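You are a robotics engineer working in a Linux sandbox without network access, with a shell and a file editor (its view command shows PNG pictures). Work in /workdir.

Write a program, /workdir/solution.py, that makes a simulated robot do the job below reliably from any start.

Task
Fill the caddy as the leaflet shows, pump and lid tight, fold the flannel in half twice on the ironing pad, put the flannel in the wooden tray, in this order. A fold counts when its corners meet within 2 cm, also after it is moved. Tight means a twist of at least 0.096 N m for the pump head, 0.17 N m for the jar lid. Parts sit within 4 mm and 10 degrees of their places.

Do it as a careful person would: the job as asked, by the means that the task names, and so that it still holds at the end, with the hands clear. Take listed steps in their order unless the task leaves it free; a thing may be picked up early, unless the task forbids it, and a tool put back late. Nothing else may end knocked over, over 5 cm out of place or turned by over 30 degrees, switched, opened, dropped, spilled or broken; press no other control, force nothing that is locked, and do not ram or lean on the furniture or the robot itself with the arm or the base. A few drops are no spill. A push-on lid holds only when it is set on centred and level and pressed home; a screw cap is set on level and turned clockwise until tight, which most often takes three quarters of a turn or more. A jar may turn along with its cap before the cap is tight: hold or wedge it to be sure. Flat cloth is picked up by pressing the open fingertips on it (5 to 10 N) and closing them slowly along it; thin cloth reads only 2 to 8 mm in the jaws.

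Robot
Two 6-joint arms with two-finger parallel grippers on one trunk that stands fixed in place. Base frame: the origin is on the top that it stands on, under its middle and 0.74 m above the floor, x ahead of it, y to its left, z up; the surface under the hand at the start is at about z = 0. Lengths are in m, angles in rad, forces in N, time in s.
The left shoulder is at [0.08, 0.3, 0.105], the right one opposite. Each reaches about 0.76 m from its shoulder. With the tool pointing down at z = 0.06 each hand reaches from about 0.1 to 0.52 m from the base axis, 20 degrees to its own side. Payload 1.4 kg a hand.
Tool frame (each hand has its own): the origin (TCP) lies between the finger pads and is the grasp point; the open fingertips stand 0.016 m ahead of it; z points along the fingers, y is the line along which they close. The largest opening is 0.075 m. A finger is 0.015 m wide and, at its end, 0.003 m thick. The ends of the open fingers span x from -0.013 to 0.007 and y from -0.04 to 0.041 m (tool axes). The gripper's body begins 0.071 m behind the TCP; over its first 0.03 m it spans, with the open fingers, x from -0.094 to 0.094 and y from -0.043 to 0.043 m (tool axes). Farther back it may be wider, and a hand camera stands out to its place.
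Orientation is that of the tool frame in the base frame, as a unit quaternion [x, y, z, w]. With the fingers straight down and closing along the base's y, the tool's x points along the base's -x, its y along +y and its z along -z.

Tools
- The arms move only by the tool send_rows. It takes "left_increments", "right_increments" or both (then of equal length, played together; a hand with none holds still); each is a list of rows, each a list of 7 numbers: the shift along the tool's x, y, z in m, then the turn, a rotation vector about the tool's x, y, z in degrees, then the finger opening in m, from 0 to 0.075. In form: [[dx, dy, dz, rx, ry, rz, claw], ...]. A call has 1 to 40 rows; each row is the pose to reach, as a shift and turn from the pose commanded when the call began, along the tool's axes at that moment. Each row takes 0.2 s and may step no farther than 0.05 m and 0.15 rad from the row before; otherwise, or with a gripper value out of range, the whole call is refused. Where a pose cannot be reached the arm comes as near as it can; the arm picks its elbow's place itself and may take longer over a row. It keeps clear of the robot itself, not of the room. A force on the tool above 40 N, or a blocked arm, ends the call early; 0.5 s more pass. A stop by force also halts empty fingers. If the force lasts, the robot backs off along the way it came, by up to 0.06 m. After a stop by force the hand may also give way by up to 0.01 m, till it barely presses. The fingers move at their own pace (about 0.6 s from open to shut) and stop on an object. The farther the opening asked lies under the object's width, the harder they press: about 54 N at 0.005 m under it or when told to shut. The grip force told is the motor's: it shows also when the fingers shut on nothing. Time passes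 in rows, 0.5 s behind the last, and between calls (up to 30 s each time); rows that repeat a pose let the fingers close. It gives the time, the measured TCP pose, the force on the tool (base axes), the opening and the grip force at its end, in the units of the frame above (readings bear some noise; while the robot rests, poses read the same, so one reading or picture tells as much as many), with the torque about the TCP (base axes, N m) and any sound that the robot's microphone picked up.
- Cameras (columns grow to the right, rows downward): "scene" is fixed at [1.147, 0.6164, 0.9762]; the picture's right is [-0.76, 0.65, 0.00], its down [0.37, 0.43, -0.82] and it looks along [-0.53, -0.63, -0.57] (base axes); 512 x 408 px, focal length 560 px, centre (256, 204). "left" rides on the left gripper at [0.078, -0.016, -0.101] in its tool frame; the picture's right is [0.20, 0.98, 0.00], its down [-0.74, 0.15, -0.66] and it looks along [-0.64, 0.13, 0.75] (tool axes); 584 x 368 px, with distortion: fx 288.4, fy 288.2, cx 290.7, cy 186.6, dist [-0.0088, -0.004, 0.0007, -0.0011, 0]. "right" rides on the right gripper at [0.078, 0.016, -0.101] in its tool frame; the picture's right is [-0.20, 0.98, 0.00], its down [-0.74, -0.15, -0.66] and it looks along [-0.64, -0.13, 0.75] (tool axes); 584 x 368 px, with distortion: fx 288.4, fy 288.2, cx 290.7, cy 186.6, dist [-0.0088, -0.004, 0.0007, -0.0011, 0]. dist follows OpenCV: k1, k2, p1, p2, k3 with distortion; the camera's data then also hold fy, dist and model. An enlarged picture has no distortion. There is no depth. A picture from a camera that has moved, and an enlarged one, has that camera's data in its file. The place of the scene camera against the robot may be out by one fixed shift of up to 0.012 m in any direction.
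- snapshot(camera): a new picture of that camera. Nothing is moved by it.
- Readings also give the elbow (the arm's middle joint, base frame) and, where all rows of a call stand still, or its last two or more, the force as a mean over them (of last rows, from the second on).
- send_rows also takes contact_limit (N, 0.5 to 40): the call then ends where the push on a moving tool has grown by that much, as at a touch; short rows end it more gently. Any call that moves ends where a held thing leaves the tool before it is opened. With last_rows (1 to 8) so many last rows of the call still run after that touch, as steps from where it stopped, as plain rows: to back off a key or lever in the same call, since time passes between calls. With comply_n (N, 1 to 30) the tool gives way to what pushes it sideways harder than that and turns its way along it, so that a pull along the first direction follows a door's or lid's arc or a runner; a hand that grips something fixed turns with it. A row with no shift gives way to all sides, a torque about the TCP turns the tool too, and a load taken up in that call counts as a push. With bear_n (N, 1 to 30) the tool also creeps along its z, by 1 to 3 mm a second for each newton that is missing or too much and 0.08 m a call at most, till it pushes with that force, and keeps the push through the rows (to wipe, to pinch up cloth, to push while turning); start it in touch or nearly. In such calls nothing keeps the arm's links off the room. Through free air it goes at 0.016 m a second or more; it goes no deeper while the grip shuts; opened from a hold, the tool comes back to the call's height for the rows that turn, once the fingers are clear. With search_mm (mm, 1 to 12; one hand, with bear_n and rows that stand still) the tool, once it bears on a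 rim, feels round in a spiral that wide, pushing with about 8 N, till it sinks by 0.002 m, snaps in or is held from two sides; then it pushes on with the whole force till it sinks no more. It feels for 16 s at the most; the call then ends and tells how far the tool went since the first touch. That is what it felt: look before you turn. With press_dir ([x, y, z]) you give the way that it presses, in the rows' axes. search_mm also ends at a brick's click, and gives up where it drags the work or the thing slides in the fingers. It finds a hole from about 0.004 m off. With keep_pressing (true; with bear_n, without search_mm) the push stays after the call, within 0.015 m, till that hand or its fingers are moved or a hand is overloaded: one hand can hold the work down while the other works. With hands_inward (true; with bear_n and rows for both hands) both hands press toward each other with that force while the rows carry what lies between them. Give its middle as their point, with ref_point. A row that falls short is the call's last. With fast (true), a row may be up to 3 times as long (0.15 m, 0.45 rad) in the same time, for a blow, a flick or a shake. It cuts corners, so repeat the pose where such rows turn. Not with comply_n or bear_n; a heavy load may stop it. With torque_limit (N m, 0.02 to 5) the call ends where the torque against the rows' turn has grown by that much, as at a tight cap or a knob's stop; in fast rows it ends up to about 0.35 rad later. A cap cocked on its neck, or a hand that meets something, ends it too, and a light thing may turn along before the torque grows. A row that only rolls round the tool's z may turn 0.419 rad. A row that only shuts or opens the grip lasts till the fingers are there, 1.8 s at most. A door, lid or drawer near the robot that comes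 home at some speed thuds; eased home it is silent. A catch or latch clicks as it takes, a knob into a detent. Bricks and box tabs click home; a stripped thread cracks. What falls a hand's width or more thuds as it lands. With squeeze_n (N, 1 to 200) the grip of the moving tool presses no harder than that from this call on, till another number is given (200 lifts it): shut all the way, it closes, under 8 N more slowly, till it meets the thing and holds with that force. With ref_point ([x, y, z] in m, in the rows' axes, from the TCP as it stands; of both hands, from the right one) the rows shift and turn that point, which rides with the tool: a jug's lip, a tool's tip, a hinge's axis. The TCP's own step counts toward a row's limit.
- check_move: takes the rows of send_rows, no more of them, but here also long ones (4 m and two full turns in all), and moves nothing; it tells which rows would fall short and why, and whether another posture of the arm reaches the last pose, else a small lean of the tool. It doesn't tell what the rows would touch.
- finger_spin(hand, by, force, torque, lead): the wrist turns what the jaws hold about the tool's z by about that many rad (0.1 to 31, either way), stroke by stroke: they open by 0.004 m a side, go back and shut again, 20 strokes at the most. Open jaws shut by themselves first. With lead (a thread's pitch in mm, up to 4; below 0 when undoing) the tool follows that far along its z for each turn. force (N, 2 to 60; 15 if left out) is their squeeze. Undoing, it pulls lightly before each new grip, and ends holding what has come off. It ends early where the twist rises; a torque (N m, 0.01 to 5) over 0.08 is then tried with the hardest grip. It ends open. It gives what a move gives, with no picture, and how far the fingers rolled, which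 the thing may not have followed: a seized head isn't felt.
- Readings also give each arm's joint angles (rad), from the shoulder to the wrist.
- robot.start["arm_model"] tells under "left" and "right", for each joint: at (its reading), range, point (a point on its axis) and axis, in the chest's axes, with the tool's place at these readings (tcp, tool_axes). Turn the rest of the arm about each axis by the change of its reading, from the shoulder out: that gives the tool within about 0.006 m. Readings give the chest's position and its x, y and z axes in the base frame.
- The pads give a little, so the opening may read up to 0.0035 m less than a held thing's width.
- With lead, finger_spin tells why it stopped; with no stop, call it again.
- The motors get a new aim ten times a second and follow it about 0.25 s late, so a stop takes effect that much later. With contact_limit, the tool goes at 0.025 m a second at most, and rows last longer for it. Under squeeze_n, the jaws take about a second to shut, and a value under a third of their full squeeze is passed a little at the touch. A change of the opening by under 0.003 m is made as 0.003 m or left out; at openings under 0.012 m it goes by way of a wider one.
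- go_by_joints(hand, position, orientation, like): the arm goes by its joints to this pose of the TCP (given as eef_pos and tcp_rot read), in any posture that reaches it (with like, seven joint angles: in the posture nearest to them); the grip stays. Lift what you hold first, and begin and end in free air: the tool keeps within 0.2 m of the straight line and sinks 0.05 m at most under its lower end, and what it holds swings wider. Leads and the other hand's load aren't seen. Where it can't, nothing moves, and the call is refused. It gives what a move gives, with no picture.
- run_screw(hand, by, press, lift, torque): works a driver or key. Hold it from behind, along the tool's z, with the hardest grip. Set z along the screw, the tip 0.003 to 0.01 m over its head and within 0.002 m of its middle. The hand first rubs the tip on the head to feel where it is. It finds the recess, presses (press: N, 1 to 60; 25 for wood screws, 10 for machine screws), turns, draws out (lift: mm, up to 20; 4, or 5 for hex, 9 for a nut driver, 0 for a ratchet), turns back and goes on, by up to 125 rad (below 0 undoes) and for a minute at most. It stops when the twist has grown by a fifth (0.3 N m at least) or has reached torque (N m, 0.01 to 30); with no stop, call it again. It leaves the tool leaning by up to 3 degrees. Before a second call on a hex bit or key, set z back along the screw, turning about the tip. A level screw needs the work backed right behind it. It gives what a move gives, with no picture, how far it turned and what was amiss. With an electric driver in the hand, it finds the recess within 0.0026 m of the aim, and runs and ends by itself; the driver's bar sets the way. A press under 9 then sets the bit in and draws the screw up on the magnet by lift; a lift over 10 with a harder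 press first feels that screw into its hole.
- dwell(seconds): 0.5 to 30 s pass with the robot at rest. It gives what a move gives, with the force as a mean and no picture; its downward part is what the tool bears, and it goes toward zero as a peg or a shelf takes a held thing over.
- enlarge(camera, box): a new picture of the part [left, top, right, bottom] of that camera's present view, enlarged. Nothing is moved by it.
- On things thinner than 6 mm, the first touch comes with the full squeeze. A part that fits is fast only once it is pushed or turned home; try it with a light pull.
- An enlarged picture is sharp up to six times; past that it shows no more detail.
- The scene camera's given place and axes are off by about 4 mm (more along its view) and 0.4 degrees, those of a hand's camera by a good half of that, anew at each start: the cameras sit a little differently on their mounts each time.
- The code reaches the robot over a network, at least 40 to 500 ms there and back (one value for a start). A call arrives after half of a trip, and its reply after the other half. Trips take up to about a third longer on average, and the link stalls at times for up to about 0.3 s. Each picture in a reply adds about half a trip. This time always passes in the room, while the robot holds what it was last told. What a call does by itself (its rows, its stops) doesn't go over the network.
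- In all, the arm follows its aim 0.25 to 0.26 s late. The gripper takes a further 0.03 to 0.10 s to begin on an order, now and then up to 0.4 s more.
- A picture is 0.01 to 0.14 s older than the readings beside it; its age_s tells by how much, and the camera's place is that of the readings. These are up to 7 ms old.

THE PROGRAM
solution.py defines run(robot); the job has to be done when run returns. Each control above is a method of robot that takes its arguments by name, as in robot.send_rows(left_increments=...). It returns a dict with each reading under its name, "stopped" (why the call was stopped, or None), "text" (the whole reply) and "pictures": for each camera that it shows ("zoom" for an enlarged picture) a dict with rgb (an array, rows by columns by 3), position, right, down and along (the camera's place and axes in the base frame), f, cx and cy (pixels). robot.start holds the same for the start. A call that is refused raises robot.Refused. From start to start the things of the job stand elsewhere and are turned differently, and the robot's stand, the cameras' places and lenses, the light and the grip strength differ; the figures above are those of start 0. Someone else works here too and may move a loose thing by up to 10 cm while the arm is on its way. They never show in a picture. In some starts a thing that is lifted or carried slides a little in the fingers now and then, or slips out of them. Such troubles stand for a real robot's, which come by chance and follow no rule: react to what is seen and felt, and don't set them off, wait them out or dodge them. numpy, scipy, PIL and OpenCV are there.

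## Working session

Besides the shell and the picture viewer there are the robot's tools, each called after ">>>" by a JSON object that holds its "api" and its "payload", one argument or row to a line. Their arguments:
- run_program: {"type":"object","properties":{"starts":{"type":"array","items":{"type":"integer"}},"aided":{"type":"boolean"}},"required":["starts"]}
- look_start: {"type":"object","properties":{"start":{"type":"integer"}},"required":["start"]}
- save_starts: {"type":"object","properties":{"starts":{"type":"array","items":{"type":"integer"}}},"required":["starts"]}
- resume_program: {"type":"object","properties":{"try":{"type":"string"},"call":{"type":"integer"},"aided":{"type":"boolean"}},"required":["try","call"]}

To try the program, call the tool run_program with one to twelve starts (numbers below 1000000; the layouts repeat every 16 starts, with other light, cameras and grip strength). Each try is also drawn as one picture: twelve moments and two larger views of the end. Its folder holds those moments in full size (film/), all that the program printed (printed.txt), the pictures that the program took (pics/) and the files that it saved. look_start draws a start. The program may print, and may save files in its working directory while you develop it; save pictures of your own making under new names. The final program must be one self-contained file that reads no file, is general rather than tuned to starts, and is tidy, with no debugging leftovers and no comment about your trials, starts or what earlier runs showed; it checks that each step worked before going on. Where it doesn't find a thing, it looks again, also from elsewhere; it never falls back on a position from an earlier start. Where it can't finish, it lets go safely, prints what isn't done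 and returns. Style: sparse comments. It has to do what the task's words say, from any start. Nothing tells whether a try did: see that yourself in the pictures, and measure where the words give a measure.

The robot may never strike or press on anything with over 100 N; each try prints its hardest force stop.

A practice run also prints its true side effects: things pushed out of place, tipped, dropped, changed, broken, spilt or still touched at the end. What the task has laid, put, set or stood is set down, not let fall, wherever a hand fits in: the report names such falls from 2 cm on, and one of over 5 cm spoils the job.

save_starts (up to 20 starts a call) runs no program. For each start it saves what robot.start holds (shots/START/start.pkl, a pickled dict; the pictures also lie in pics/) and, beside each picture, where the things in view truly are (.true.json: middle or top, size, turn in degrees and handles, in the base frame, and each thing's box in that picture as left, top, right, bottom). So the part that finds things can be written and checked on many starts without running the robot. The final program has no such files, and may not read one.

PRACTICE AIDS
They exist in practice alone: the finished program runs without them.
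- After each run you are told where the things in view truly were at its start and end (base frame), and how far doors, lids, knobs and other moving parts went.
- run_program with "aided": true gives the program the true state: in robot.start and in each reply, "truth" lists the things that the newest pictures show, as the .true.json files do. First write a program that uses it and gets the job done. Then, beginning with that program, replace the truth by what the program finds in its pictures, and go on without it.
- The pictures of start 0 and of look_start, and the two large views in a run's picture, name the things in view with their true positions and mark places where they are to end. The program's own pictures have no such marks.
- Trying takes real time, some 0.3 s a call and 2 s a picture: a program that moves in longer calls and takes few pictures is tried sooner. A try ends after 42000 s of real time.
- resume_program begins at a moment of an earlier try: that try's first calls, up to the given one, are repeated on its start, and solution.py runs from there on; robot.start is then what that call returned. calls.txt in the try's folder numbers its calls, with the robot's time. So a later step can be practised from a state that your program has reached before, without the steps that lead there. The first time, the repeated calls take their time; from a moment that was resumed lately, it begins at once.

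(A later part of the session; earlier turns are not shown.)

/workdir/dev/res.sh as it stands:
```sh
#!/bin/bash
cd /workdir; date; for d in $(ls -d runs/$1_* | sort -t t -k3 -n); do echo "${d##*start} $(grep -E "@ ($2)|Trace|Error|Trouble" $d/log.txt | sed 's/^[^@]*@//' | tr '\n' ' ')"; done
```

>>> {"api": "run_program", "payload": {
  "starts": [144,145,146,147,148,149,150,151,152,153,154,155],
  "aided": true
}}

```text
start 144: the program ran to its end; ended at 141 s after 76 calls; force stops 0; side effects: wr face cloth is still touched; picture: runs/046_start144/film.png
truly, at the start (base frame, m): dispenser bottle middle [0.331, -0.718, 0.049], turned 115.0 degrees; hand cream jar middle [0.336, -0.536, 0.021], turned 95.0 degrees; tealight holder middle [0.423, -0.653, 0.017], turned 89.0 degrees; red tealight middle [0.422, -0.572, 0.008], turned 62.0 degrees; amber glass shade middle [0.423, -0.491, 0.028], turned 89.0 degrees; soap dish middle [0.496, -0.669, 0.008], turned -173.0 degrees; slatted soap rest middle [0.335, -0.472, 0.008], turned 90.0 degrees; honey soap middle [0.495, -0.511, 0.011], turned 171.0 degrees; pump head middle [0.351, -0.62, 0.051], turned 95.0 degrees; jar lid middle [0.415, -0.771, 0.007], turned 91.0 degrees; flannel middle [0.324, -0.249, 0.025], its own corners [[0.48, -0.384, 0.026], [0.459, -0.103, 0.027], [0.176, -0.119, 0.025], [0.197, -0.4, 0.025]], 100% lying open; ironing pad top [0.325, -0.25, 0.022], turned 92.0 degrees; wooden tray top [0.231, 0.061, 0.005], turned 82.0 degrees; bamboo caddy middle [0.23, -0.615, 0.009], turned 90.0 degrees; caddy leaflet middle [0.059, -0.654, 0.133], turned 90.0 degrees; pump block middle [0.344, -0.621, 0.027], turned 95.0 degrees
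truly, at the end (base frame, m): dispenser bottle middle [0.331, -0.718, 0.049], turned 115.0 degrees; hand cream jar middle [0.336, -0.536, 0.021], turned 95.0 degrees; tealight holder middle [0.423, -0.653, 0.017], turned 89.0 degrees; red tealight middle [0.422, -0.572, 0.008], turned 62.0 degrees; amber glass shade middle [0.423, -0.491, 0.028], turned 89.0 degrees; soap dish middle [0.496, -0.669, 0.008], turned -173.0 degrees; slatted soap rest middle [0.335, -0.472, 0.008], turned 90.0 degrees; honey soap middle [0.495, -0.511, 0.011], turned 171.0 degrees; pump head middle [0.351, -0.62, 0.051], turned 95.0 degrees; jar lid middle [0.415, -0.771, 0.007], turned 91.0 degrees; flannel middle [0.289, -0.257, 0.031], its own corners [[0.237, -0.362, 0.083], [0.227, -0.133, 0.045], [0.217, -0.126, 0.025], [0.255, -0.391, 0.029]], 50% lying open; ironing pad top [0.325, -0.25, 0.022], turned 92.0 degrees; wooden tray top [0.231, 0.061, 0.005], turned 82.0 degrees; ironing pad middle [0.325, -0.25, 0.011], turned 92.0 degrees; wooden tray middle [0.231, 0.061, 0.015], turned 82.0 degrees; pump block middle [0.344, -0.621, 0.027], turned 95.0 degrees
^^^^^^^^^^^^^^^^^^^^^
AttributeError: Can't get local object 'close_up.<locals>.<lambda>'

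start 145: the program ran to its end; ended at 104 s after 67 calls; force stops 0; side effects: wr face cloth is still touched; picture: runs/046_start145/film.png
truly, at the start (base frame, m): dispenser bottle middle [0.283, -0.778, 0.049], turned 113.0 degrees; hand cream jar middle [0.275, -0.604, 0.021], turned 82.0 degrees; tealight holder middle [0.37, -0.695, 0.017], turned 90.0 degrees; red tealight middle [0.434, -0.636, 0.008], turned 73.0 degrees; amber glass shade middle [0.367, -0.556, 0.028], turned 75.0 degrees; soap dish middle [0.455, -0.785, 0.008], turned 179.0 degrees; slatted soap rest middle [0.285, -0.522, 0.008], turned 90.0 degrees; honey soap middle [0.448, -0.557, 0.011], turned -158.0 degrees; pump head middle [0.301, -0.697, 0.051], turned 98.0 degrees; jar lid middle [0.382, -0.774, 0.007], turned 91.0 degrees; flannel middle [0.297, -0.3, 0.025], its own corners [[0.462, -0.425, 0.026], [0.424, -0.146, 0.027], [0.142, -0.18, 0.025], [0.181, -0.459, 0.025]], 100% lying open; ironing pad top [0.299, -0.301, 0.022], turned 95.0 degrees; wooden tray top [0.23, 0.028, 0.005], turned 89.0 degrees; bamboo caddy middle [0.18, -0.665, 0.009], turned 90.0 degrees; caddy leaflet middle [-0.06, -0.607, 0.133], turned 81.0 degrees; pump block middle [0.295, -0.698, 0.027], turned 98.0 degrees
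truly, at the end (base frame, m): dispenser bottle middle [0.283, -0.778, 0.049], turned 113.0 degrees; hand cream jar middle [0.275, -0.604, 0.021], turned 82.0 degrees; tealight holder middle [0.37, -0.695, 0.017], turned 90.0 degrees; red tealight middle [0.434, -0.636, 0.008], turned 73.0 degrees; amber glass shade middle [0.367, -0.556, 0.028], turned 75.0 degrees; soap dish middle [0.455, -0.785, 0.008], turned 179.0 degrees; slatted soap rest middle [0.285, -0.522, 0.008], turned 90.0 degrees; honey soap middle [0.448, -0.557, 0.011], turned -158.0 degrees; pump head middle [0.301, -0.697, 0.051], turned 98.0 degrees; jar lid middle [0.382, -0.774, 0.007], turned 91.0 degrees; flannel middle [0.298, -0.305, 0.031], its own corners [[0.247, -0.431, 0.07], [0.227, -0.184, 0.044], [0.216, -0.181, 0.025], [0.268, -0.433, 0.035]], 49% lying open; ironing pad top [0.299, -0.301, 0.022], turned 95.0 degrees; wooden tray top [0.23, 0.028, 0.005], turned 89.0 degrees; ironing pad middle [0.299, -0.301, 0.011], turned 95.0 degrees; wooden tray middle [0.23, 0.028, 0.015], turned 89.0 degrees; pump block middle [0.295, -0.698, 0.027], turned 98.0 degrees
^^^^^^^^^^^^^^^^^^^^^
AttributeError: Can't get local object 'close_up.<locals>.<lambda>'

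start 146: the program ran to its end; ended at 102 s after 69 calls; force stops 0; side effects: wr face cloth is still touched; picture: runs/046_start146/film.png
truly, at the start (base frame, m): dispenser bottle middle [0.325, -0.729, 0.049], turned 102.0 degrees; hand cream jar middle [0.349, -0.558, 0.021], turned 85.0 degrees; tealight holder middle [0.42, -0.645, 0.017], turned 90.0 degrees; red tealight middle [0.42, -0.585, 0.008], turned 90.0 degrees; amber glass shade middle [0.433, -0.519, 0.028], turned 72.0 degrees; soap dish middle [0.504, -0.678, 0.008], turned 171.0 degrees; slatted soap rest middle [0.344, -0.487, 0.008], turned 85.0 degrees; honey soap middle [0.51, -0.549, 0.011], turned -178.0 degrees; pump head middle [0.345, -0.637, 0.051], turned 105.0 degrees; jar lid middle [0.416, -0.758, 0.007], turned 69.0 degrees; flannel middle [0.319, -0.263, 0.025], its own corners [[0.473, -0.4, 0.026], [0.458, -0.119, 0.027], [0.174, -0.13, 0.025], [0.19, -0.411, 0.025]], 100% lying open; ironing pad top [0.321, -0.264, 0.022], turned 91.0 degrees; wooden tray top [0.23, 0.053, 0.005], turned 79.0 degrees; bamboo caddy middle [0.23, -0.615, 0.009], turned 90.0 degrees; pump block middle [0.339, -0.638, 0.027], turned 105.0 degrees; caddy leaflet middle [-0.012, -0.643, 0.133], turned 91.0 degrees
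truly, at the end (base frame, m): dispenser bottle middle [0.325, -0.729, 0.049], turned 102.0 degrees; hand cream jar middle [0.349, -0.558, 0.021], turned 85.0 degrees; tealight holder middle [0.42, -0.645, 0.017], turned 90.0 degrees; red tealight middle [0.42, -0.585, 0.008], turned 90.0 degrees; amber glass shade middle [0.433, -0.519, 0.028], turned 72.0 degrees; soap dish middle [0.504, -0.678, 0.008], turned 171.0 degrees; slatted soap rest middle [0.344, -0.487, 0.008], turned 85.0 degrees; honey soap middle [0.51, -0.549, 0.011], turned -178.0 degrees; pump head middle [0.345, -0.637, 0.051], turned 105.0 degrees; jar lid middle [0.416, -0.758, 0.007], turned 69.0 degrees; flannel middle [0.303, -0.274, 0.031], its own corners [[0.247, -0.377, 0.072], [0.245, -0.149, 0.044], [0.233, -0.144, 0.025], [0.265, -0.397, 0.034]], 47% lying open; ironing pad top [0.321, -0.264, 0.022], turned 91.0 degrees; wooden tray top [0.23, 0.053, 0.005], turned 79.0 degrees; ironing pad middle [0.321, -0.264, 0.011], turned 91.0 degrees; wooden tray middle [0.23, 0.053, 0.015], turned 79.0 degrees; bamboo caddy middle [0.23, -0.615, 0.009], turned 90.0 degrees
^^^^^^^^^^^^^^^^^^^^^
AttributeError: Can't get local object 'close_up.<locals>.<lambda>'

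start 147: the program ran to its end; ended at 113 s after 77 calls; force stops 0; side effects: wr face cloth is still touched; picture: runs/046_start147/film.png
truly, at the start (base frame, m): dispenser bottle middle [0.351, -0.719, 0.049], turned 86.0 degrees; hand cream jar middle [0.326, -0.539, 0.021], turned 94.0 degrees; tealight holder middle [0.42, -0.645, 0.017], turned 90.0 degrees; red tealight middle [0.42, -0.585, 0.008], turned 90.0 degrees; amber glass shade middle [0.429, -0.517, 0.028], turned 86.0 degrees; soap dish middle [0.497, -0.669, 0.008], turned 178.0 degrees; slatted soap rest middle [0.345, -0.467, 0.008], turned 88.0 degrees; honey soap middle [0.505, -0.552, 0.011], turned 168.0 degrees; pump head middle [0.342, -0.618, 0.051], turned 81.0 degrees; jar lid middle [0.448, -0.753, 0.007], turned 89.0 degrees; flannel middle [0.293, -0.262, 0.025], its own corners [[0.444, -0.402, 0.026], [0.434, -0.121, 0.027], [0.15, -0.127, 0.025], [0.16, -0.408, 0.025]], 100% lying open; ironing pad top [0.294, -0.263, 0.022], turned 90.0 degrees; wooden tray top [0.255, 0.064, 0.005], turned 81.0 degrees; bamboo caddy middle [0.23, -0.615, 0.009], turned 90.0 degrees; pump block middle [0.336, -0.617, 0.027], turned 81.0 degrees; caddy leaflet middle [-0.015, -0.64, 0.133], turned 81.0 degrees
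truly, at the end (base frame, m): dispenser bottle middle [0.351, -0.719, 0.049], turned 86.0 degrees; hand cream jar middle [0.326, -0.539, 0.021], turned 94.0 degrees; tealight holder middle [0.42, -0.645, 0.017], turned 90.0 degrees; red tealight middle [0.42, -0.585, 0.008], turned 90.0 degrees; amber glass shade middle [0.429, -0.517, 0.028], turned 86.0 degrees; soap dish middle [0.497, -0.669, 0.008], turned 178.0 degrees; slatted soap rest middle [0.345, -0.467, 0.008], turned 88.0 degrees; honey soap middle [0.505, -0.552, 0.011], turned 168.0 degrees; pump head middle [0.342, -0.618, 0.051], turned 81.0 degrees; jar lid middle [0.448, -0.753, 0.007], turned 89.0 degrees; flannel middle [0.296, -0.272, 0.031], its own corners [[0.255, -0.375, 0.062], [0.238, -0.149, 0.044], [0.223, -0.141, 0.025], [0.265, -0.4, 0.031]], 48% lying open; ironing pad top [0.294, -0.263, 0.022], turned 90.0 degrees; wooden tray top [0.255, 0.064, 0.005], turned 81.0 degrees; ironing pad middle [0.294, -0.263, 0.011], turned 90.0 degrees; wooden tray middle [0.255, 0.064, 0.015], turned 81.0 degrees; pump block middle [0.336, -0.617, 0.027], turned 81.0 degrees
^^^^^^^^^^^^^^^^^^^^^
AttributeError: Can't get local object 'close_up.<locals>.<lambda>'

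start 148: the program ran to its end; ended at 98 s after 67 calls; force stops 0; side effects: wr face cloth is still touched; picture: runs/046_start148/film.png
truly, at the start (base frame, m): dispenser bottle middle [0.33, -0.739, 0.049], turned 98.0 degrees; hand cream jar middle [0.321, -0.55, 0.021], turned 84.0 degrees; tealight holder middle [0.414, -0.646, 0.017], turned 94.0 degrees; red tealight middle [0.411, -0.562, 0.008], turned 96.0 degrees; amber glass shade middle [0.42, -0.48, 0.028], turned 79.0 degrees; soap dish middle [0.501, -0.695, 0.008], turned 161.0 degrees; slatted soap rest middle [0.335, -0.472, 0.008], turned 90.0 degrees; honey soap middle [0.505, -0.492, 0.011], turned -162.0 degrees; pump head middle [0.339, -0.631, 0.051], turned 87.0 degrees; jar lid middle [0.413, -0.769, 0.007], turned 82.0 degrees; flannel middle [0.31, -0.254, 0.025], its own corners [[0.457, -0.399, 0.026], [0.455, -0.118, 0.027], [0.172, -0.114, 0.025], [0.173, -0.396, 0.025]], 100% lying open; ironing pad top [0.311, -0.255, 0.022], turned 88.0 degrees; wooden tray top [0.363, 0.072, 0.005], turned 78.0 degrees; bamboo caddy middle [0.23, -0.615, 0.009], turned 90.0 degrees; caddy leaflet middle [0.022, -0.671, 0.133], turned 99.0 degrees; pump block middle [0.333, -0.63, 0.027], turned 87.0 degrees
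truly, at the end (base frame, m): dispenser bottle middle [0.33, -0.739, 0.049], turned 98.0 degrees; hand cream jar middle [0.321, -0.55, 0.021], turned 84.0 degrees; tealight holder middle [0.414, -0.646, 0.017], turned 94.0 degrees; red tealight middle [0.411, -0.562, 0.008], turned 96.0 degrees; amber glass shade middle [0.42, -0.48, 0.028], turned 79.0 degrees; soap dish middle [0.501, -0.695, 0.008], turned 161.0 degrees; slatted soap rest middle [0.335, -0.472, 0.008], turned 90.0 degrees; honey soap middle [0.505, -0.492, 0.011], turned -162.0 degrees; pump head middle [0.339, -0.631, 0.051], turned 87.0 degrees; jar lid middle [0.413, -0.769, 0.007], turned 82.0 degrees; flannel middle [0.292, -0.266, 0.031], its own corners [[0.226, -0.376, 0.076], [0.235, -0.141, 0.044], [0.223, -0.135, 0.025], [0.251, -0.386, 0.037]], 49% lying open; ironing pad top [0.311, -0.255, 0.022], turned 88.0 degrees; wooden tray top [0.363, 0.072, 0.005], turned 78.0 degrees; ironing pad middle [0.311, -0.255, 0.011], turned 88.0 degrees; wooden tray middle [0.363, 0.072, 0.015], turned 78.0 degrees; bamboo caddy middle [0.23, -0.615, 0.009], turned 90.0 degrees
^^^^^^^^^^^^^^^^^^^^^
AttributeError: Can't get local object 'close_up.<locals>.<lambda>'

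start 149: the program ran to its end; ended at 129 s after 70 calls; force stops 0; side effects: wr face cloth is still touched; picture: runs/046_start149/film.png
truly, at the start (base frame, m): dispenser bottle middle [0.344, -0.704, 0.049], turned 110.0 degrees; hand cream jar middle [0.33, -0.542, 0.021], turned 86.0 degrees; tealight holder middle [0.422, -0.648, 0.017], turned 89.0 degrees; red tealight middle [0.437, -0.567, 0.008], turned 52.0 degrees; amber glass shade middle [0.429, -0.47, 0.028], turned 73.0 degrees; soap dish middle [0.502, -0.695, 0.008], turned -170.0 degrees; slatted soap rest middle [0.338, -0.457, 0.008], turned 84.0 degrees; honey soap middle [0.513, -0.497, 0.011], turned 167.0 degrees; pump head middle [0.348, -0.619, 0.051], turned 93.0 degrees; jar lid middle [0.423, -0.746, 0.007], turned 97.0 degrees; flannel middle [0.309, -0.246, 0.025], its own corners [[0.465, -0.381, 0.026], [0.446, -0.101, 0.027], [0.162, -0.115, 0.025], [0.181, -0.396, 0.025]], 100% lying open; ironing pad top [0.31, -0.247, 0.022], turned 91.0 degrees; wooden tray top [0.295, 0.084, 0.005], turned 77.0 degrees; bamboo caddy middle [0.23, -0.615, 0.009], turned 90.0 degrees; pump block middle [0.342, -0.619, 0.027], turned 93.0 degrees; caddy leaflet middle [0.002, -0.656, 0.133], turned 100.0 degrees
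truly, at the end (base frame, m): dispenser bottle middle [0.344, -0.704, 0.049], turned 110.0 degrees; hand cream jar middle [0.33, -0.542, 0.021], turned 86.0 degrees; tealight holder middle [0.422, -0.648, 0.017], turned 89.0 degrees; red tealight middle [0.437, -0.567, 0.008], turned 52.0 degrees; amber glass shade middle [0.429, -0.47, 0.028], turned 73.0 degrees; soap dish middle [0.502, -0.695, 0.008], turned -170.0 degrees; slatted soap rest middle [0.338, -0.457, 0.008], turned 84.0 degrees; honey soap middle [0.513, -0.497, 0.011], turned 167.0 degrees; pump head middle [0.348, -0.619, 0.051], turned 93.0 degrees; jar lid middle [0.423, -0.746, 0.007], turned 97.0 degrees; flannel middle [0.291, -0.25, 0.031], its own corners [[0.236, -0.356, 0.082], [0.228, -0.127, 0.045], [0.216, -0.121, 0.025], [0.253, -0.383, 0.031]], 49% lying open; ironing pad top [0.31, -0.247, 0.022], turned 91.0 degrees; wooden tray top [0.295, 0.084, 0.005], turned 77.0 degrees; ironing pad middle [0.31, -0.247, 0.011], turned 91.0 degrees; wooden tray middle [0.295, 0.084, 0.015], turned 77.0 degrees; pump block middle [0.342, -0.619, 0.027], turned 93.0 degrees
^^^^^^^^^^^^^^^^^^^^^
AttributeError: Can't get local object 'close_up.<locals>.<lambda>'

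start 150: the program ran to its end; ended at 120 s after 77 calls; force stops 0; side effects: wr face cloth is still touched; picture: runs/046_start150/film.png
truly, at the start (base frame, m): dispenser bottle middle [0.325, -0.703, 0.049], turned 98.0 degrees; hand cream jar middle [0.335, -0.545, 0.021], turned 90.0 degrees; tealight holder middle [0.416, -0.648, 0.017], turned 94.0 degrees; red tealight middle [0.46, -0.57, 0.008], turned 87.0 degrees; amber glass shade middle [0.431, -0.503, 0.028], turned 94.0 degrees; soap dish middle [0.505, -0.705, 0.008], turned -176.0 degrees; slatted soap rest middle [0.351, -0.48, 0.008], turned 89.0 degrees; honey soap middle [0.505, -0.487, 0.011], turned -163.0 degrees; pump head middle [0.327, -0.621, 0.051], turned 89.0 degrees; jar lid middle [0.415, -0.758, 0.007], turned 102.0 degrees; flannel middle [0.305, -0.259, 0.025], its own corners [[0.457, -0.4, 0.026], [0.447, -0.119, 0.027], [0.163, -0.124, 0.025], [0.173, -0.405, 0.025]], 100% lying open; ironing pad top [0.307, -0.261, 0.022], turned 90.0 degrees; wooden tray top [0.304, 0.09, 0.005], turned 118.0 degrees; bamboo caddy middle [0.23, -0.615, 0.009], turned 90.0 degrees; pump block middle [0.321, -0.621, 0.027], turned 89.0 degrees; caddy leaflet middle [0.065, -0.688, 0.133], turned 89.0 degrees
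truly, at the end (base frame, m): dispenser bottle middle [0.325, -0.703, 0.049], turned 98.0 degrees; hand cream jar middle [0.335, -0.545, 0.021], turned 90.0 degrees; tealight holder middle [0.416, -0.648, 0.017], turned 94.0 degrees; red tealight middle [0.46, -0.57, 0.008], turned 87.0 degrees; amber glass shade middle [0.431, -0.503, 0.028], turned 94.0 degrees; soap dish middle [0.505, -0.705, 0.008], turned -176.0 degrees; slatted soap rest middle [0.351, -0.48, 0.008], turned 89.0 degrees; honey soap middle [0.505, -0.487, 0.011], turned -163.0 degrees; pump head middle [0.327, -0.621, 0.051], turned 89.0 degrees; jar lid middle [0.415, -0.758, 0.007], turned 102.0 degrees; flannel middle [0.3, -0.261, 0.031], its own corners [[0.236, -0.358, 0.078], [0.241, -0.136, 0.045], [0.231, -0.133, 0.025], [0.26, -0.379, 0.036]], 48% lying open; ironing pad top [0.307, -0.26, 0.022], turned 90.0 degrees; wooden tray top [0.304, 0.09, 0.005], turned 118.0 degrees; ironing pad middle [0.307, -0.26, 0.011], turned 90.0 degrees; wooden tray middle [0.304, 0.09, 0.015], turned 118.0 degrees; pump block middle [0.321, -0.621, 0.027], turned 89.0 degrees
^^^^^^^^^^^^^^^^^^^^^
AttributeError: Can't get local object 'close_up.<locals>.<lambda>'

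start 151: the program ran to its end; ended at 102 s after 68 calls; force stops 0; side effects: wr face cloth is still touched; picture: runs/046_start151/film.png
truly, at the start (base frame, m): dispenser bottle middle [0.333, -0.716, 0.049], turned 86.0 degrees; hand cream jar middle [0.352, -0.552, 0.021], turned 91.0 degrees; tealight holder middle [0.409, -0.647, 0.017], turned 85.0 degrees; red tealight middle [0.414, -0.581, 0.008], turned 95.0 degrees; amber glass shade middle [0.431, -0.51, 0.028], turned 100.0 degrees; soap dish middle [0.496, -0.726, 0.008], turned 179.0 degrees; slatted soap rest middle [0.351, -0.488, 0.008], turned 92.0 degrees; honey soap middle [0.514, -0.53, 0.011], turned 173.0 degrees; pump head middle [0.327, -0.627, 0.051], turned 90.0 degrees; jar lid middle [0.41, -0.717, 0.007], turned 90.0 degrees; flannel middle [0.294, -0.261, 0.025], its own corners [[0.449, -0.398, 0.026], [0.432, -0.117, 0.027], [0.149, -0.129, 0.025], [0.165, -0.41, 0.025]], 100% lying open; ironing pad top [0.295, -0.262, 0.022], turned 91.0 degrees; wooden tray top [0.348, 0.072, 0.005], turned 123.0 degrees; bamboo caddy middle [0.23, -0.615, 0.009], turned 90.0 degrees; pump block middle [0.321, -0.627, 0.027], turned 90.0 degrees; caddy leaflet middle [0.011, -0.652, 0.133], turned 90.0 degrees
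truly, at the end (base frame, m): dispenser bottle middle [0.333, -0.716, 0.049], turned 86.0 degrees; hand cream jar middle [0.352, -0.552, 0.021], turned 91.0 degrees; tealight holder middle [0.409, -0.647, 0.017], turned 85.0 degrees; red tealight middle [0.414, -0.581, 0.008], turned 95.0 degrees; amber glass shade middle [0.431, -0.51, 0.028], turned 100.0 degrees; soap dish middle [0.496, -0.726, 0.008], turned 179.0 degrees; slatted soap rest middle [0.351, -0.488, 0.008], turned 92.0 degrees; honey soap middle [0.514, -0.53, 0.011], turned 173.0 degrees; pump head middle [0.327, -0.627, 0.051], turned 90.0 degrees; jar lid middle [0.41, -0.717, 0.007], turned 90.0 degrees; flannel middle [0.296, -0.268, 0.031], its own corners [[0.256, -0.383, 0.079], [0.231, -0.146, 0.045], [0.22, -0.139, 0.025], [0.264, -0.403, 0.028]], 50% lying open; ironing pad top [0.295, -0.262, 0.022], turned 91.0 degrees; wooden tray top [0.348, 0.072, 0.005], turned 123.0 degrees; ironing pad middle [0.295, -0.262, 0.011], turned 91.0 degrees; wooden tray middle [0.348, 0.072, 0.015], turned 123.0 degrees; pump block middle [0.321, -0.627, 0.027], turned 90.0 degrees
^^^^^^^^^^^^^^^^^^^^^
AttributeError: Can't get local object 'close_up.<locals>.<lambda>'

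start 152: the program ran to its end; ended at 112 s after 70 calls; force stops 0; side effects: wr face cloth is still touched; picture: runs/046_start152/film.png
truly, at the start (base frame, m): dispenser bottle middle [0.334, -0.735, 0.049], turned 72.0 degrees; hand cream jar middle [0.324, -0.549, 0.021], turned 89.0 degrees; tealight holder middle [0.42, -0.645, 0.017], turned 90.0 degrees; red tealight middle [0.389, -0.557, 0.008], turned 92.0 degrees; amber glass shade middle [0.503, -0.478, 0.028], turned 102.0 degrees; soap dish middle [0.5, -0.672, 0.008], turned -174.0 degrees; slatted soap rest middle [0.368, -0.467, 0.008], turned 83.0 degrees; honey soap middle [0.499, -0.572, 0.011], turned 177.0 degrees; pump head middle [0.338, -0.639, 0.051], turned 97.0 degrees; jar lid middle [0.447, -0.761, 0.007], turned 76.0 degrees; flannel middle [0.331, -0.259, 0.025], its own corners [[0.482, -0.399, 0.026], [0.472, -0.118, 0.027], [0.188, -0.123, 0.025], [0.198, -0.405, 0.025]], 100% lying open; ironing pad top [0.332, -0.26, 0.022], turned 90.0 degrees; wooden tray top [0.367, 0.056, 0.005], turned 73.0 degrees; bamboo caddy middle [0.23, -0.615, 0.009], turned 90.0 degrees; caddy leaflet middle [0.011, -0.67, 0.133], turned 95.0 degrees; pump block middle [0.332, -0.639, 0.027], turned 97.0 degrees
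truly, at the end (base frame, m): dispenser bottle middle [0.334, -0.735, 0.049], turned 72.0 degrees; hand cream jar middle [0.324, -0.549, 0.021], turned 89.0 degrees; tealight holder middle [0.42, -0.645, 0.017], turned 90.0 degrees; red tealight middle [0.389, -0.557, 0.008], turned 92.0 degrees; amber glass shade middle [0.503, -0.478, 0.028], turned 102.0 degrees; soap dish middle [0.5, -0.672, 0.008], turned -174.0 degrees; slatted soap rest middle [0.368, -0.467, 0.008], turned 83.0 degrees; honey soap middle [0.499, -0.572, 0.011], turned 177.0 degrees; pump head middle [0.338, -0.639, 0.051], turned 97.0 degrees; jar lid middle [0.447, -0.761, 0.007], turned 76.0 degrees; flannel middle [0.29, -0.266, 0.031], its own corners [[0.226, -0.378, 0.074], [0.235, -0.139, 0.044], [0.219, -0.134, 0.025], [0.247, -0.399, 0.03]], 50% lying open; ironing pad top [0.332, -0.26, 0.022], turned 90.0 degrees; wooden tray top [0.367, 0.056, 0.005], turned 73.0 degrees; ironing pad middle [0.332, -0.26, 0.011], turned 90.0 degrees; wooden tray middle [0.367, 0.056, 0.015], turned 73.0 degrees; bamboo caddy middle [0.23, -0.615, 0.009], turned 90.0 degrees
^^^^^^^^^^^^^^^^^^^^^
AttributeError: Can't get local object 'close_up.<locals>.<lambda>'

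start 153: the program ran to its end; ended at 115 s after 78 calls; force stops 0; side effects: wr face cloth is still touched; picture: runs/046_start153/film.png
truly, at the start (base frame, m): dispenser bottle middle [0.281, -0.802, 0.049], turned 83.0 degrees; hand cream jar middle [0.271, -0.609, 0.021], turned 88.0 degrees; tealight holder middle [0.365, -0.698, 0.017], turned 89.0 degrees; red tealight middle [0.369, -0.622, 0.008], turned 78.0 degrees; amber glass shade middle [0.383, -0.537, 0.028], turned 81.0 degrees; soap dish middle [0.45, -0.766, 0.008], turned 173.0 degrees; slatted soap rest middle [0.281, -0.537, 0.008], turned 84.0 degrees; honey soap middle [0.441, -0.649, 0.011], turned 157.0 degrees; pump head middle [0.292, -0.682, 0.051], turned 92.0 degrees; jar lid middle [0.369, -0.805, 0.007], turned 70.0 degrees; flannel middle [0.312, -0.304, 0.025], its own corners [[0.474, -0.432, 0.026], [0.442, -0.153, 0.027], [0.159, -0.181, 0.025], [0.191, -0.46, 0.025]], 100% lying open; ironing pad top [0.313, -0.305, 0.022], turned 94.0 degrees; wooden tray top [0.19, 0.039, 0.005], turned 94.0 degrees; bamboo caddy middle [0.18, -0.665, 0.009], turned 90.0 degrees; caddy leaflet middle [-0.083, -0.624, 0.133], turned 91.0 degrees; pump block middle [0.285, -0.682, 0.027], turned 92.0 degrees
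truly, at the end (base frame, m): dispenser bottle middle [0.281, -0.802, 0.049], turned 83.0 degrees; hand cream jar middle [0.271, -0.609, 0.021], turned 88.0 degrees; tealight holder middle [0.365, -0.698, 0.017], turned 89.0 degrees; red tealight middle [0.369, -0.622, 0.008], turned 78.0 degrees; amber glass shade middle [0.383, -0.537, 0.028], turned 81.0 degrees; soap dish middle [0.45, -0.766, 0.008], turned 173.0 degrees; slatted soap rest middle [0.281, -0.537, 0.008], turned 84.0 degrees; honey soap middle [0.441, -0.649, 0.011], turned 157.0 degrees; pump head middle [0.292, -0.682, 0.051], turned 92.0 degrees; jar lid middle [0.369, -0.805, 0.007], turned 70.0 degrees; flannel middle [0.29, -0.311, 0.031], its own corners [[0.236, -0.434, 0.072], [0.226, -0.186, 0.045], [0.211, -0.184, 0.025], [0.255, -0.448, 0.028]], 50% lying open; ironing pad top [0.313, -0.305, 0.022], turned 94.0 degrees; wooden tray top [0.19, 0.039, 0.005], turned 94.0 degrees; ironing pad middle [0.313, -0.305, 0.011], turned 94.0 degrees; wooden tray middle [0.19, 0.039, 0.015], turned 94.0 degrees; pump block middle [0.285, -0.682, 0.027], turned 92.0 degrees
^^^^^^^^^^^^^^^^^^^^^
AttributeError: Can't get local object 'close_up.<locals>.<lambda>'

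start 154: the program ran to its end; ended at 99 s after 69 calls; force stops 0; side effects: wr face cloth is still touched; picture: runs/046_start154/film.png
truly, at the start (base frame, m): dispenser bottle middle [0.279, -0.804, 0.049], turned 103.0 degrees; hand cream jar middle [0.3, -0.628, 0.021], turned 100.0 degrees; tealight holder middle [0.37, -0.695, 0.017], turned 90.0 degrees; red tealight middle [0.432, -0.601, 0.008], turned 97.0 degrees; amber glass shade middle [0.373, -0.519, 0.028], turned 116.0 degrees; soap dish middle [0.449, -0.786, 0.008], turned -176.0 degrees; slatted soap rest middle [0.285, -0.504, 0.008], turned 93.0 degrees; honey soap middle [0.456, -0.527, 0.011], turned -179.0 degrees; pump head middle [0.29, -0.717, 0.051], turned 106.0 degrees; jar lid middle [0.376, -0.803, 0.007], turned 87.0 degrees; flannel middle [0.322, -0.287, 0.025], its own corners [[0.473, -0.428, 0.026], [0.463, -0.147, 0.027], [0.179, -0.151, 0.025], [0.189, -0.433, 0.025]], 100% lying open; ironing pad top [0.323, -0.288, 0.022], turned 90.0 degrees; wooden tray top [0.339, 0.036, 0.005], turned 94.0 degrees; bamboo caddy middle [0.18, -0.665, 0.009], turned 90.0 degrees; caddy leaflet middle [-0.031, -0.724, 0.133], turned 90.0 degrees; pump block middle [0.284, -0.718, 0.027], turned 106.0 degrees
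truly, at the end (base frame, m): dispenser bottle middle [0.279, -0.804, 0.049], turned 103.0 degrees; hand cream jar middle [0.3, -0.628, 0.021], turned 100.0 degrees; tealight holder middle [0.37, -0.695, 0.017], turned 90.0 degrees; red tealight middle [0.432, -0.601, 0.008], turned 97.0 degrees; amber glass shade middle [0.373, -0.519, 0.028], turned 116.0 degrees; soap dish middle [0.449, -0.786, 0.008], turned -176.0 degrees; slatted soap rest middle [0.285, -0.504, 0.008], turned 93.0 degrees; honey soap middle [0.456, -0.527, 0.011], turned -179.0 degrees; pump head middle [0.29, -0.717, 0.051], turned 106.0 degrees; jar lid middle [0.376, -0.803, 0.007], turned 87.0 degrees; flannel middle [0.288, -0.297, 0.031], its own corners [[0.231, -0.412, 0.077], [0.23, -0.172, 0.045], [0.217, -0.165, 0.025], [0.248, -0.432, 0.031]], 50% lying open; ironing pad top [0.323, -0.288, 0.022], turned 90.0 degrees; wooden tray top [0.339, 0.036, 0.005], turned 94.0 degrees; ironing pad middle [0.323, -0.288, 0.011], turned 90.0 degrees; wooden tray middle [0.339, 0.036, 0.015], turned 94.0 degrees; bamboo caddy middle [0.18, -0.665, 0.009], turned 90.0 degrees
^^^^^^^^^^^^^^^^^^^^^
AttributeError: Can't get local object 'close_up.<locals>.<lambda>'

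start 155: the program ran to its end; ended at 101 s after 68 calls; force stops 0; side effects: wr face cloth is still touched; picture: runs/046_start155/film.png
truly, at the start (base frame, m): dispenser bottle middle [0.325, -0.72, 0.049], turned 103.0 degrees; hand cream jar middle [0.332, -0.559, 0.021], turned 92.0 degrees; tealight holder middle [0.42, -0.645, 0.017], turned 90.0 degrees; red tealight middle [0.42, -0.585, 0.008], turned 90.0 degrees; amber glass shade middle [0.428, -0.519, 0.028], turned 86.0 degrees; soap dish middle [0.499, -0.674, 0.008], turned 168.0 degrees; slatted soap rest middle [0.342, -0.484, 0.008], turned 73.0 degrees; honey soap middle [0.509, -0.532, 0.011], turned 176.0 degrees; pump head middle [0.33, -0.64, 0.051], turned 94.0 degrees; jar lid middle [0.413, -0.727, 0.007], turned 91.0 degrees; flannel middle [0.331, -0.239, 0.025], its own corners [[0.479, -0.384, 0.026], [0.476, -0.102, 0.027], [0.192, -0.101, 0.025], [0.195, -0.382, 0.025]], 100% lying open; ironing pad top [0.332, -0.241, 0.022], turned 88.0 degrees; wooden tray top [0.266, 0.085, 0.005], turned 79.0 degrees; bamboo caddy middle [0.23, -0.615, 0.009], turned 90.0 degrees; caddy leaflet middle [0.048, -0.641, 0.133], turned 92.0 degrees; pump block middle [0.324, -0.641, 0.027], turned 94.0 degrees
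truly, at the end (base frame, m): dispenser bottle middle [0.325, -0.72, 0.049], turned 103.0 degrees; hand cream jar middle [0.332, -0.559, 0.021], turned 92.0 degrees; tealight holder middle [0.42, -0.645, 0.017], turned 90.0 degrees; red tealight middle [0.42, -0.585, 0.008], turned 90.0 degrees; amber glass shade middle [0.428, -0.519, 0.028], turned 86.0 degrees; soap dish middle [0.499, -0.674, 0.008], turned 168.0 degrees; slatted soap rest middle [0.342, -0.484, 0.008], turned 73.0 degrees; honey soap middle [0.509, -0.532, 0.011], turned 176.0 degrees; pump head middle [0.33, -0.64, 0.051], turned 94.0 degrees; jar lid middle [0.413, -0.727, 0.007], turned 91.0 degrees; flannel middle [0.293, -0.246, 0.031], its own corners [[0.225, -0.365, 0.07], [0.239, -0.115, 0.043], [0.226, -0.112, 0.025], [0.248, -0.371, 0.03]], 49% lying open; ironing pad top [0.332, -0.241, 0.022], turned 88.0 degrees; wooden tray top [0.266, 0.085, 0.005], turned 79.0 degrees; ironing pad middle [0.332, -0.241, 0.011], turned 88.0 degrees; wooden tray middle [0.266, 0.085, 0.015], turned 79.0 degrees; bamboo caddy middle [0.23, -0.615, 0.009], turned 90.0 degrees
^^^^^^^^^^^^^^^^^^^^^
AttributeError: Can't get local object 'close_up.<locals>.<lambda>'
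```

```bash
cd /workdir; ls; cat dev/xm.py; wc -l src/*.py; dev/res.sh 046 'nip|F1' | head -80
```

```text
dev
pics
runs
shots
solution.py
src
src_bak_030
src_bak_032
src_bak_033
src_bak_035
src_bak_038
src_bak_040
src_bak_042
src_bak_044
src_bak_045
start0

_close=Flannel.close_up
def close_up(F,spot):
    _h=F.eyes.hand;got=[];F.eyes.hand=lambda a:got.append(_h(a)) or got[0]
    try: O=_close(F,spot)
    finally: del F.eyes.hand
    keep(draw(F.world,got[0],1)[:,:,::-1],'close');u,v=F.axes;S=F.outline('pad');g=spot+.05*u-.045*v;c=tcorners();B=np.array(F.axes)
    log('@ CU',I(B@(O.corner(g,(u,-v),(22,22),32)-OFF[0]-c[2])),'scene',I(B@(S.corner(g,(u,-v),(45,50),32)-OFF[0]-c[2])),'eye',I(B@(O.eye-g)))
    return O
Flannel.close_up=close_up
OFF=[0]
_ff=Flannel.first_fold
def first_fold(F):
    if 'flannel' in F.world.things and STATE['truth']: OFF[0]=np.r_[carry(F.world['flannel'],CORNERS*MM)[:,:2].mean(0)-tcorners()[:,:2].mean(0),0]
    _ff(F)
Flannel.first_fold=first_fold
_p2=Flannel.pinch
def pinch2(F,arm,T,width,*a):
    _p2(F,arm,T,width,*a)
    if arm is F.left and START%3==0 and STATE.get('repinch'):
        arm.jaws(width);arm.glide(raised(arm.pose,0.025));arm.command=arm.reading;keep(F.eyes.around(T,.07,.03).rgb,'let');_p2(F,arm,T,width,*a)
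Flannel.pinch=pinch2
def cloth_only(robot):
    world=Map();eyes=Eyes(robot,world);R,L=Arm(robot,'right',world),Arm(robot,'left',world);STATE['cap']=430
    STATE['stage']='flat';STATE['repinch']=True
    Caddy(world,eyes,R).survey();F=Flannel(world,eyes,R,L);_finish(F);log('@ DONE')
def caddy_only(robot):
    STATE['cap']=1300;Flannel.finish=lambda F:report();_run(robot)
experiment=cloth_only if START<156 else caddy_only
   116 src/p1_geo.py
   254 src/p2_shapes.py
   123 src/p3_view.py
   244 src/p4_map.py
   398 src/p5_arm.py
   242 src/p6_eyes.py
   473 src/p7_job.py
   402 src/p8_cloth.py
    29 src/p9_run.py
  2281 total
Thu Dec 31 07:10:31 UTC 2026
144  nip l [-16,-26] w4.3  nip l [-17,-25] w4.5  nip r [-20,0] w4.2  F1 [[4,-11],[-9,6]]  nip r [2,29] w11.1 [76 140] Traceback (most recent call last): AttributeError: Can't get local object 'close_up.<locals>.<lambda>' 
145  nip l [-18,-29] w4.4  nip r [-20,0] w4.0  F1 [[8,-16],[-10,2]]  nip r [3,25] w8.4 [67 104] Traceback (most recent call last): AttributeError: Can't get local object 'close_up.<locals>.<lambda>' 
146  nip l [-18,-27] w4.0  nip r [-19,-1] w4.3  F1 [[11,-16],[-12,4]]  nip r [3,24] w11.2 [69 102] Traceback (most recent call last): AttributeError: Can't get local object 'close_up.<locals>.<lambda>' 
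147  nip l [-18,-29] w5.1  nip l [-15,-23] w4.3  nip r [-19,0] w4.1  F1 [[5,-11],[-15,5]]  nip r [3,29] w11.6 [77 113] Traceback (most recent call last): AttributeError: Can't get local object 'close_up.<locals>.<lambda>' 
148  nip l [-18,-27] w4.2  nip r [-19,1] w4.2  F1 [[11,-15],[-11,6]]  nip r [1,30] w7.5 [67 98] Traceback (most recent call last): AttributeError: Can't get local object 'close_up.<locals>.<lambda>' 
149  nip l [-19,-26] w4.1  nip r [-20,1] w4.1  F1 [[5,-12],[-12,3]]  nip r [1,33] w12.6 [70 127] Traceback (most recent call last): AttributeError: Can't get local object 'close_up.<locals>.<lambda>' 
150  nip l [-19,-27] w4.6  nip l [-15,-26] w4.6  nip r [-18,-1] w4.3  F1 [[12,-15],[-9,3]]  nip r [0,26] w9.9 [77 119] Traceback (most recent call last): AttributeError: Can't get local object 'close_up.<locals>.<lambda>' 
151  nip l [-17,-27] w4.2  nip r [-18,1] w4.2  F1 [[2,-12],[-12,4]]  nip r [1,28] w13.4 [68 102] Traceback (most recent call last): AttributeError: Can't get local object 'close_up.<locals>.<lambda>' 
152  nip l [-15,-28] w5.0  nip r [-17,0] w4.2  F1 [[8,-17],[-17,2]]  nip r [3,30] w9.2 [70 111] Traceback (most recent call last): AttributeError: Can't get local object 'close_up.<locals>.<lambda>' 
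153  nip l [-16,-31] w4.4  nip l [-16,-24] w4.1  nip r [-19,-1] w4.1  F1 [[8,-18],[-15,0]]  nip r [4,28] w8.2 [78 115] Traceback (most recent call last): AttributeError: Can't get local object 'close_up.<locals>.<lambda>' 
154  nip l [-16,-30] w3.8  nip r [-19,0] w4.5  F1 [[7,-15],[-13,3]]  nip r [2,30] w11.5 [69 99] Traceback (most recent call last): AttributeError: Can't get local object 'close_up.<locals>.<lambda>' 
155  nip l [-16,-26] w5.1  nip r [-18,1] w4.4  F1 [[9,-14],[-11,1]]  nip r [3,29] w8.7 [68 100] Traceback (most recent call last): AttributeError: Can't get local object 'close_up.<locals>.<lambda>' 
```

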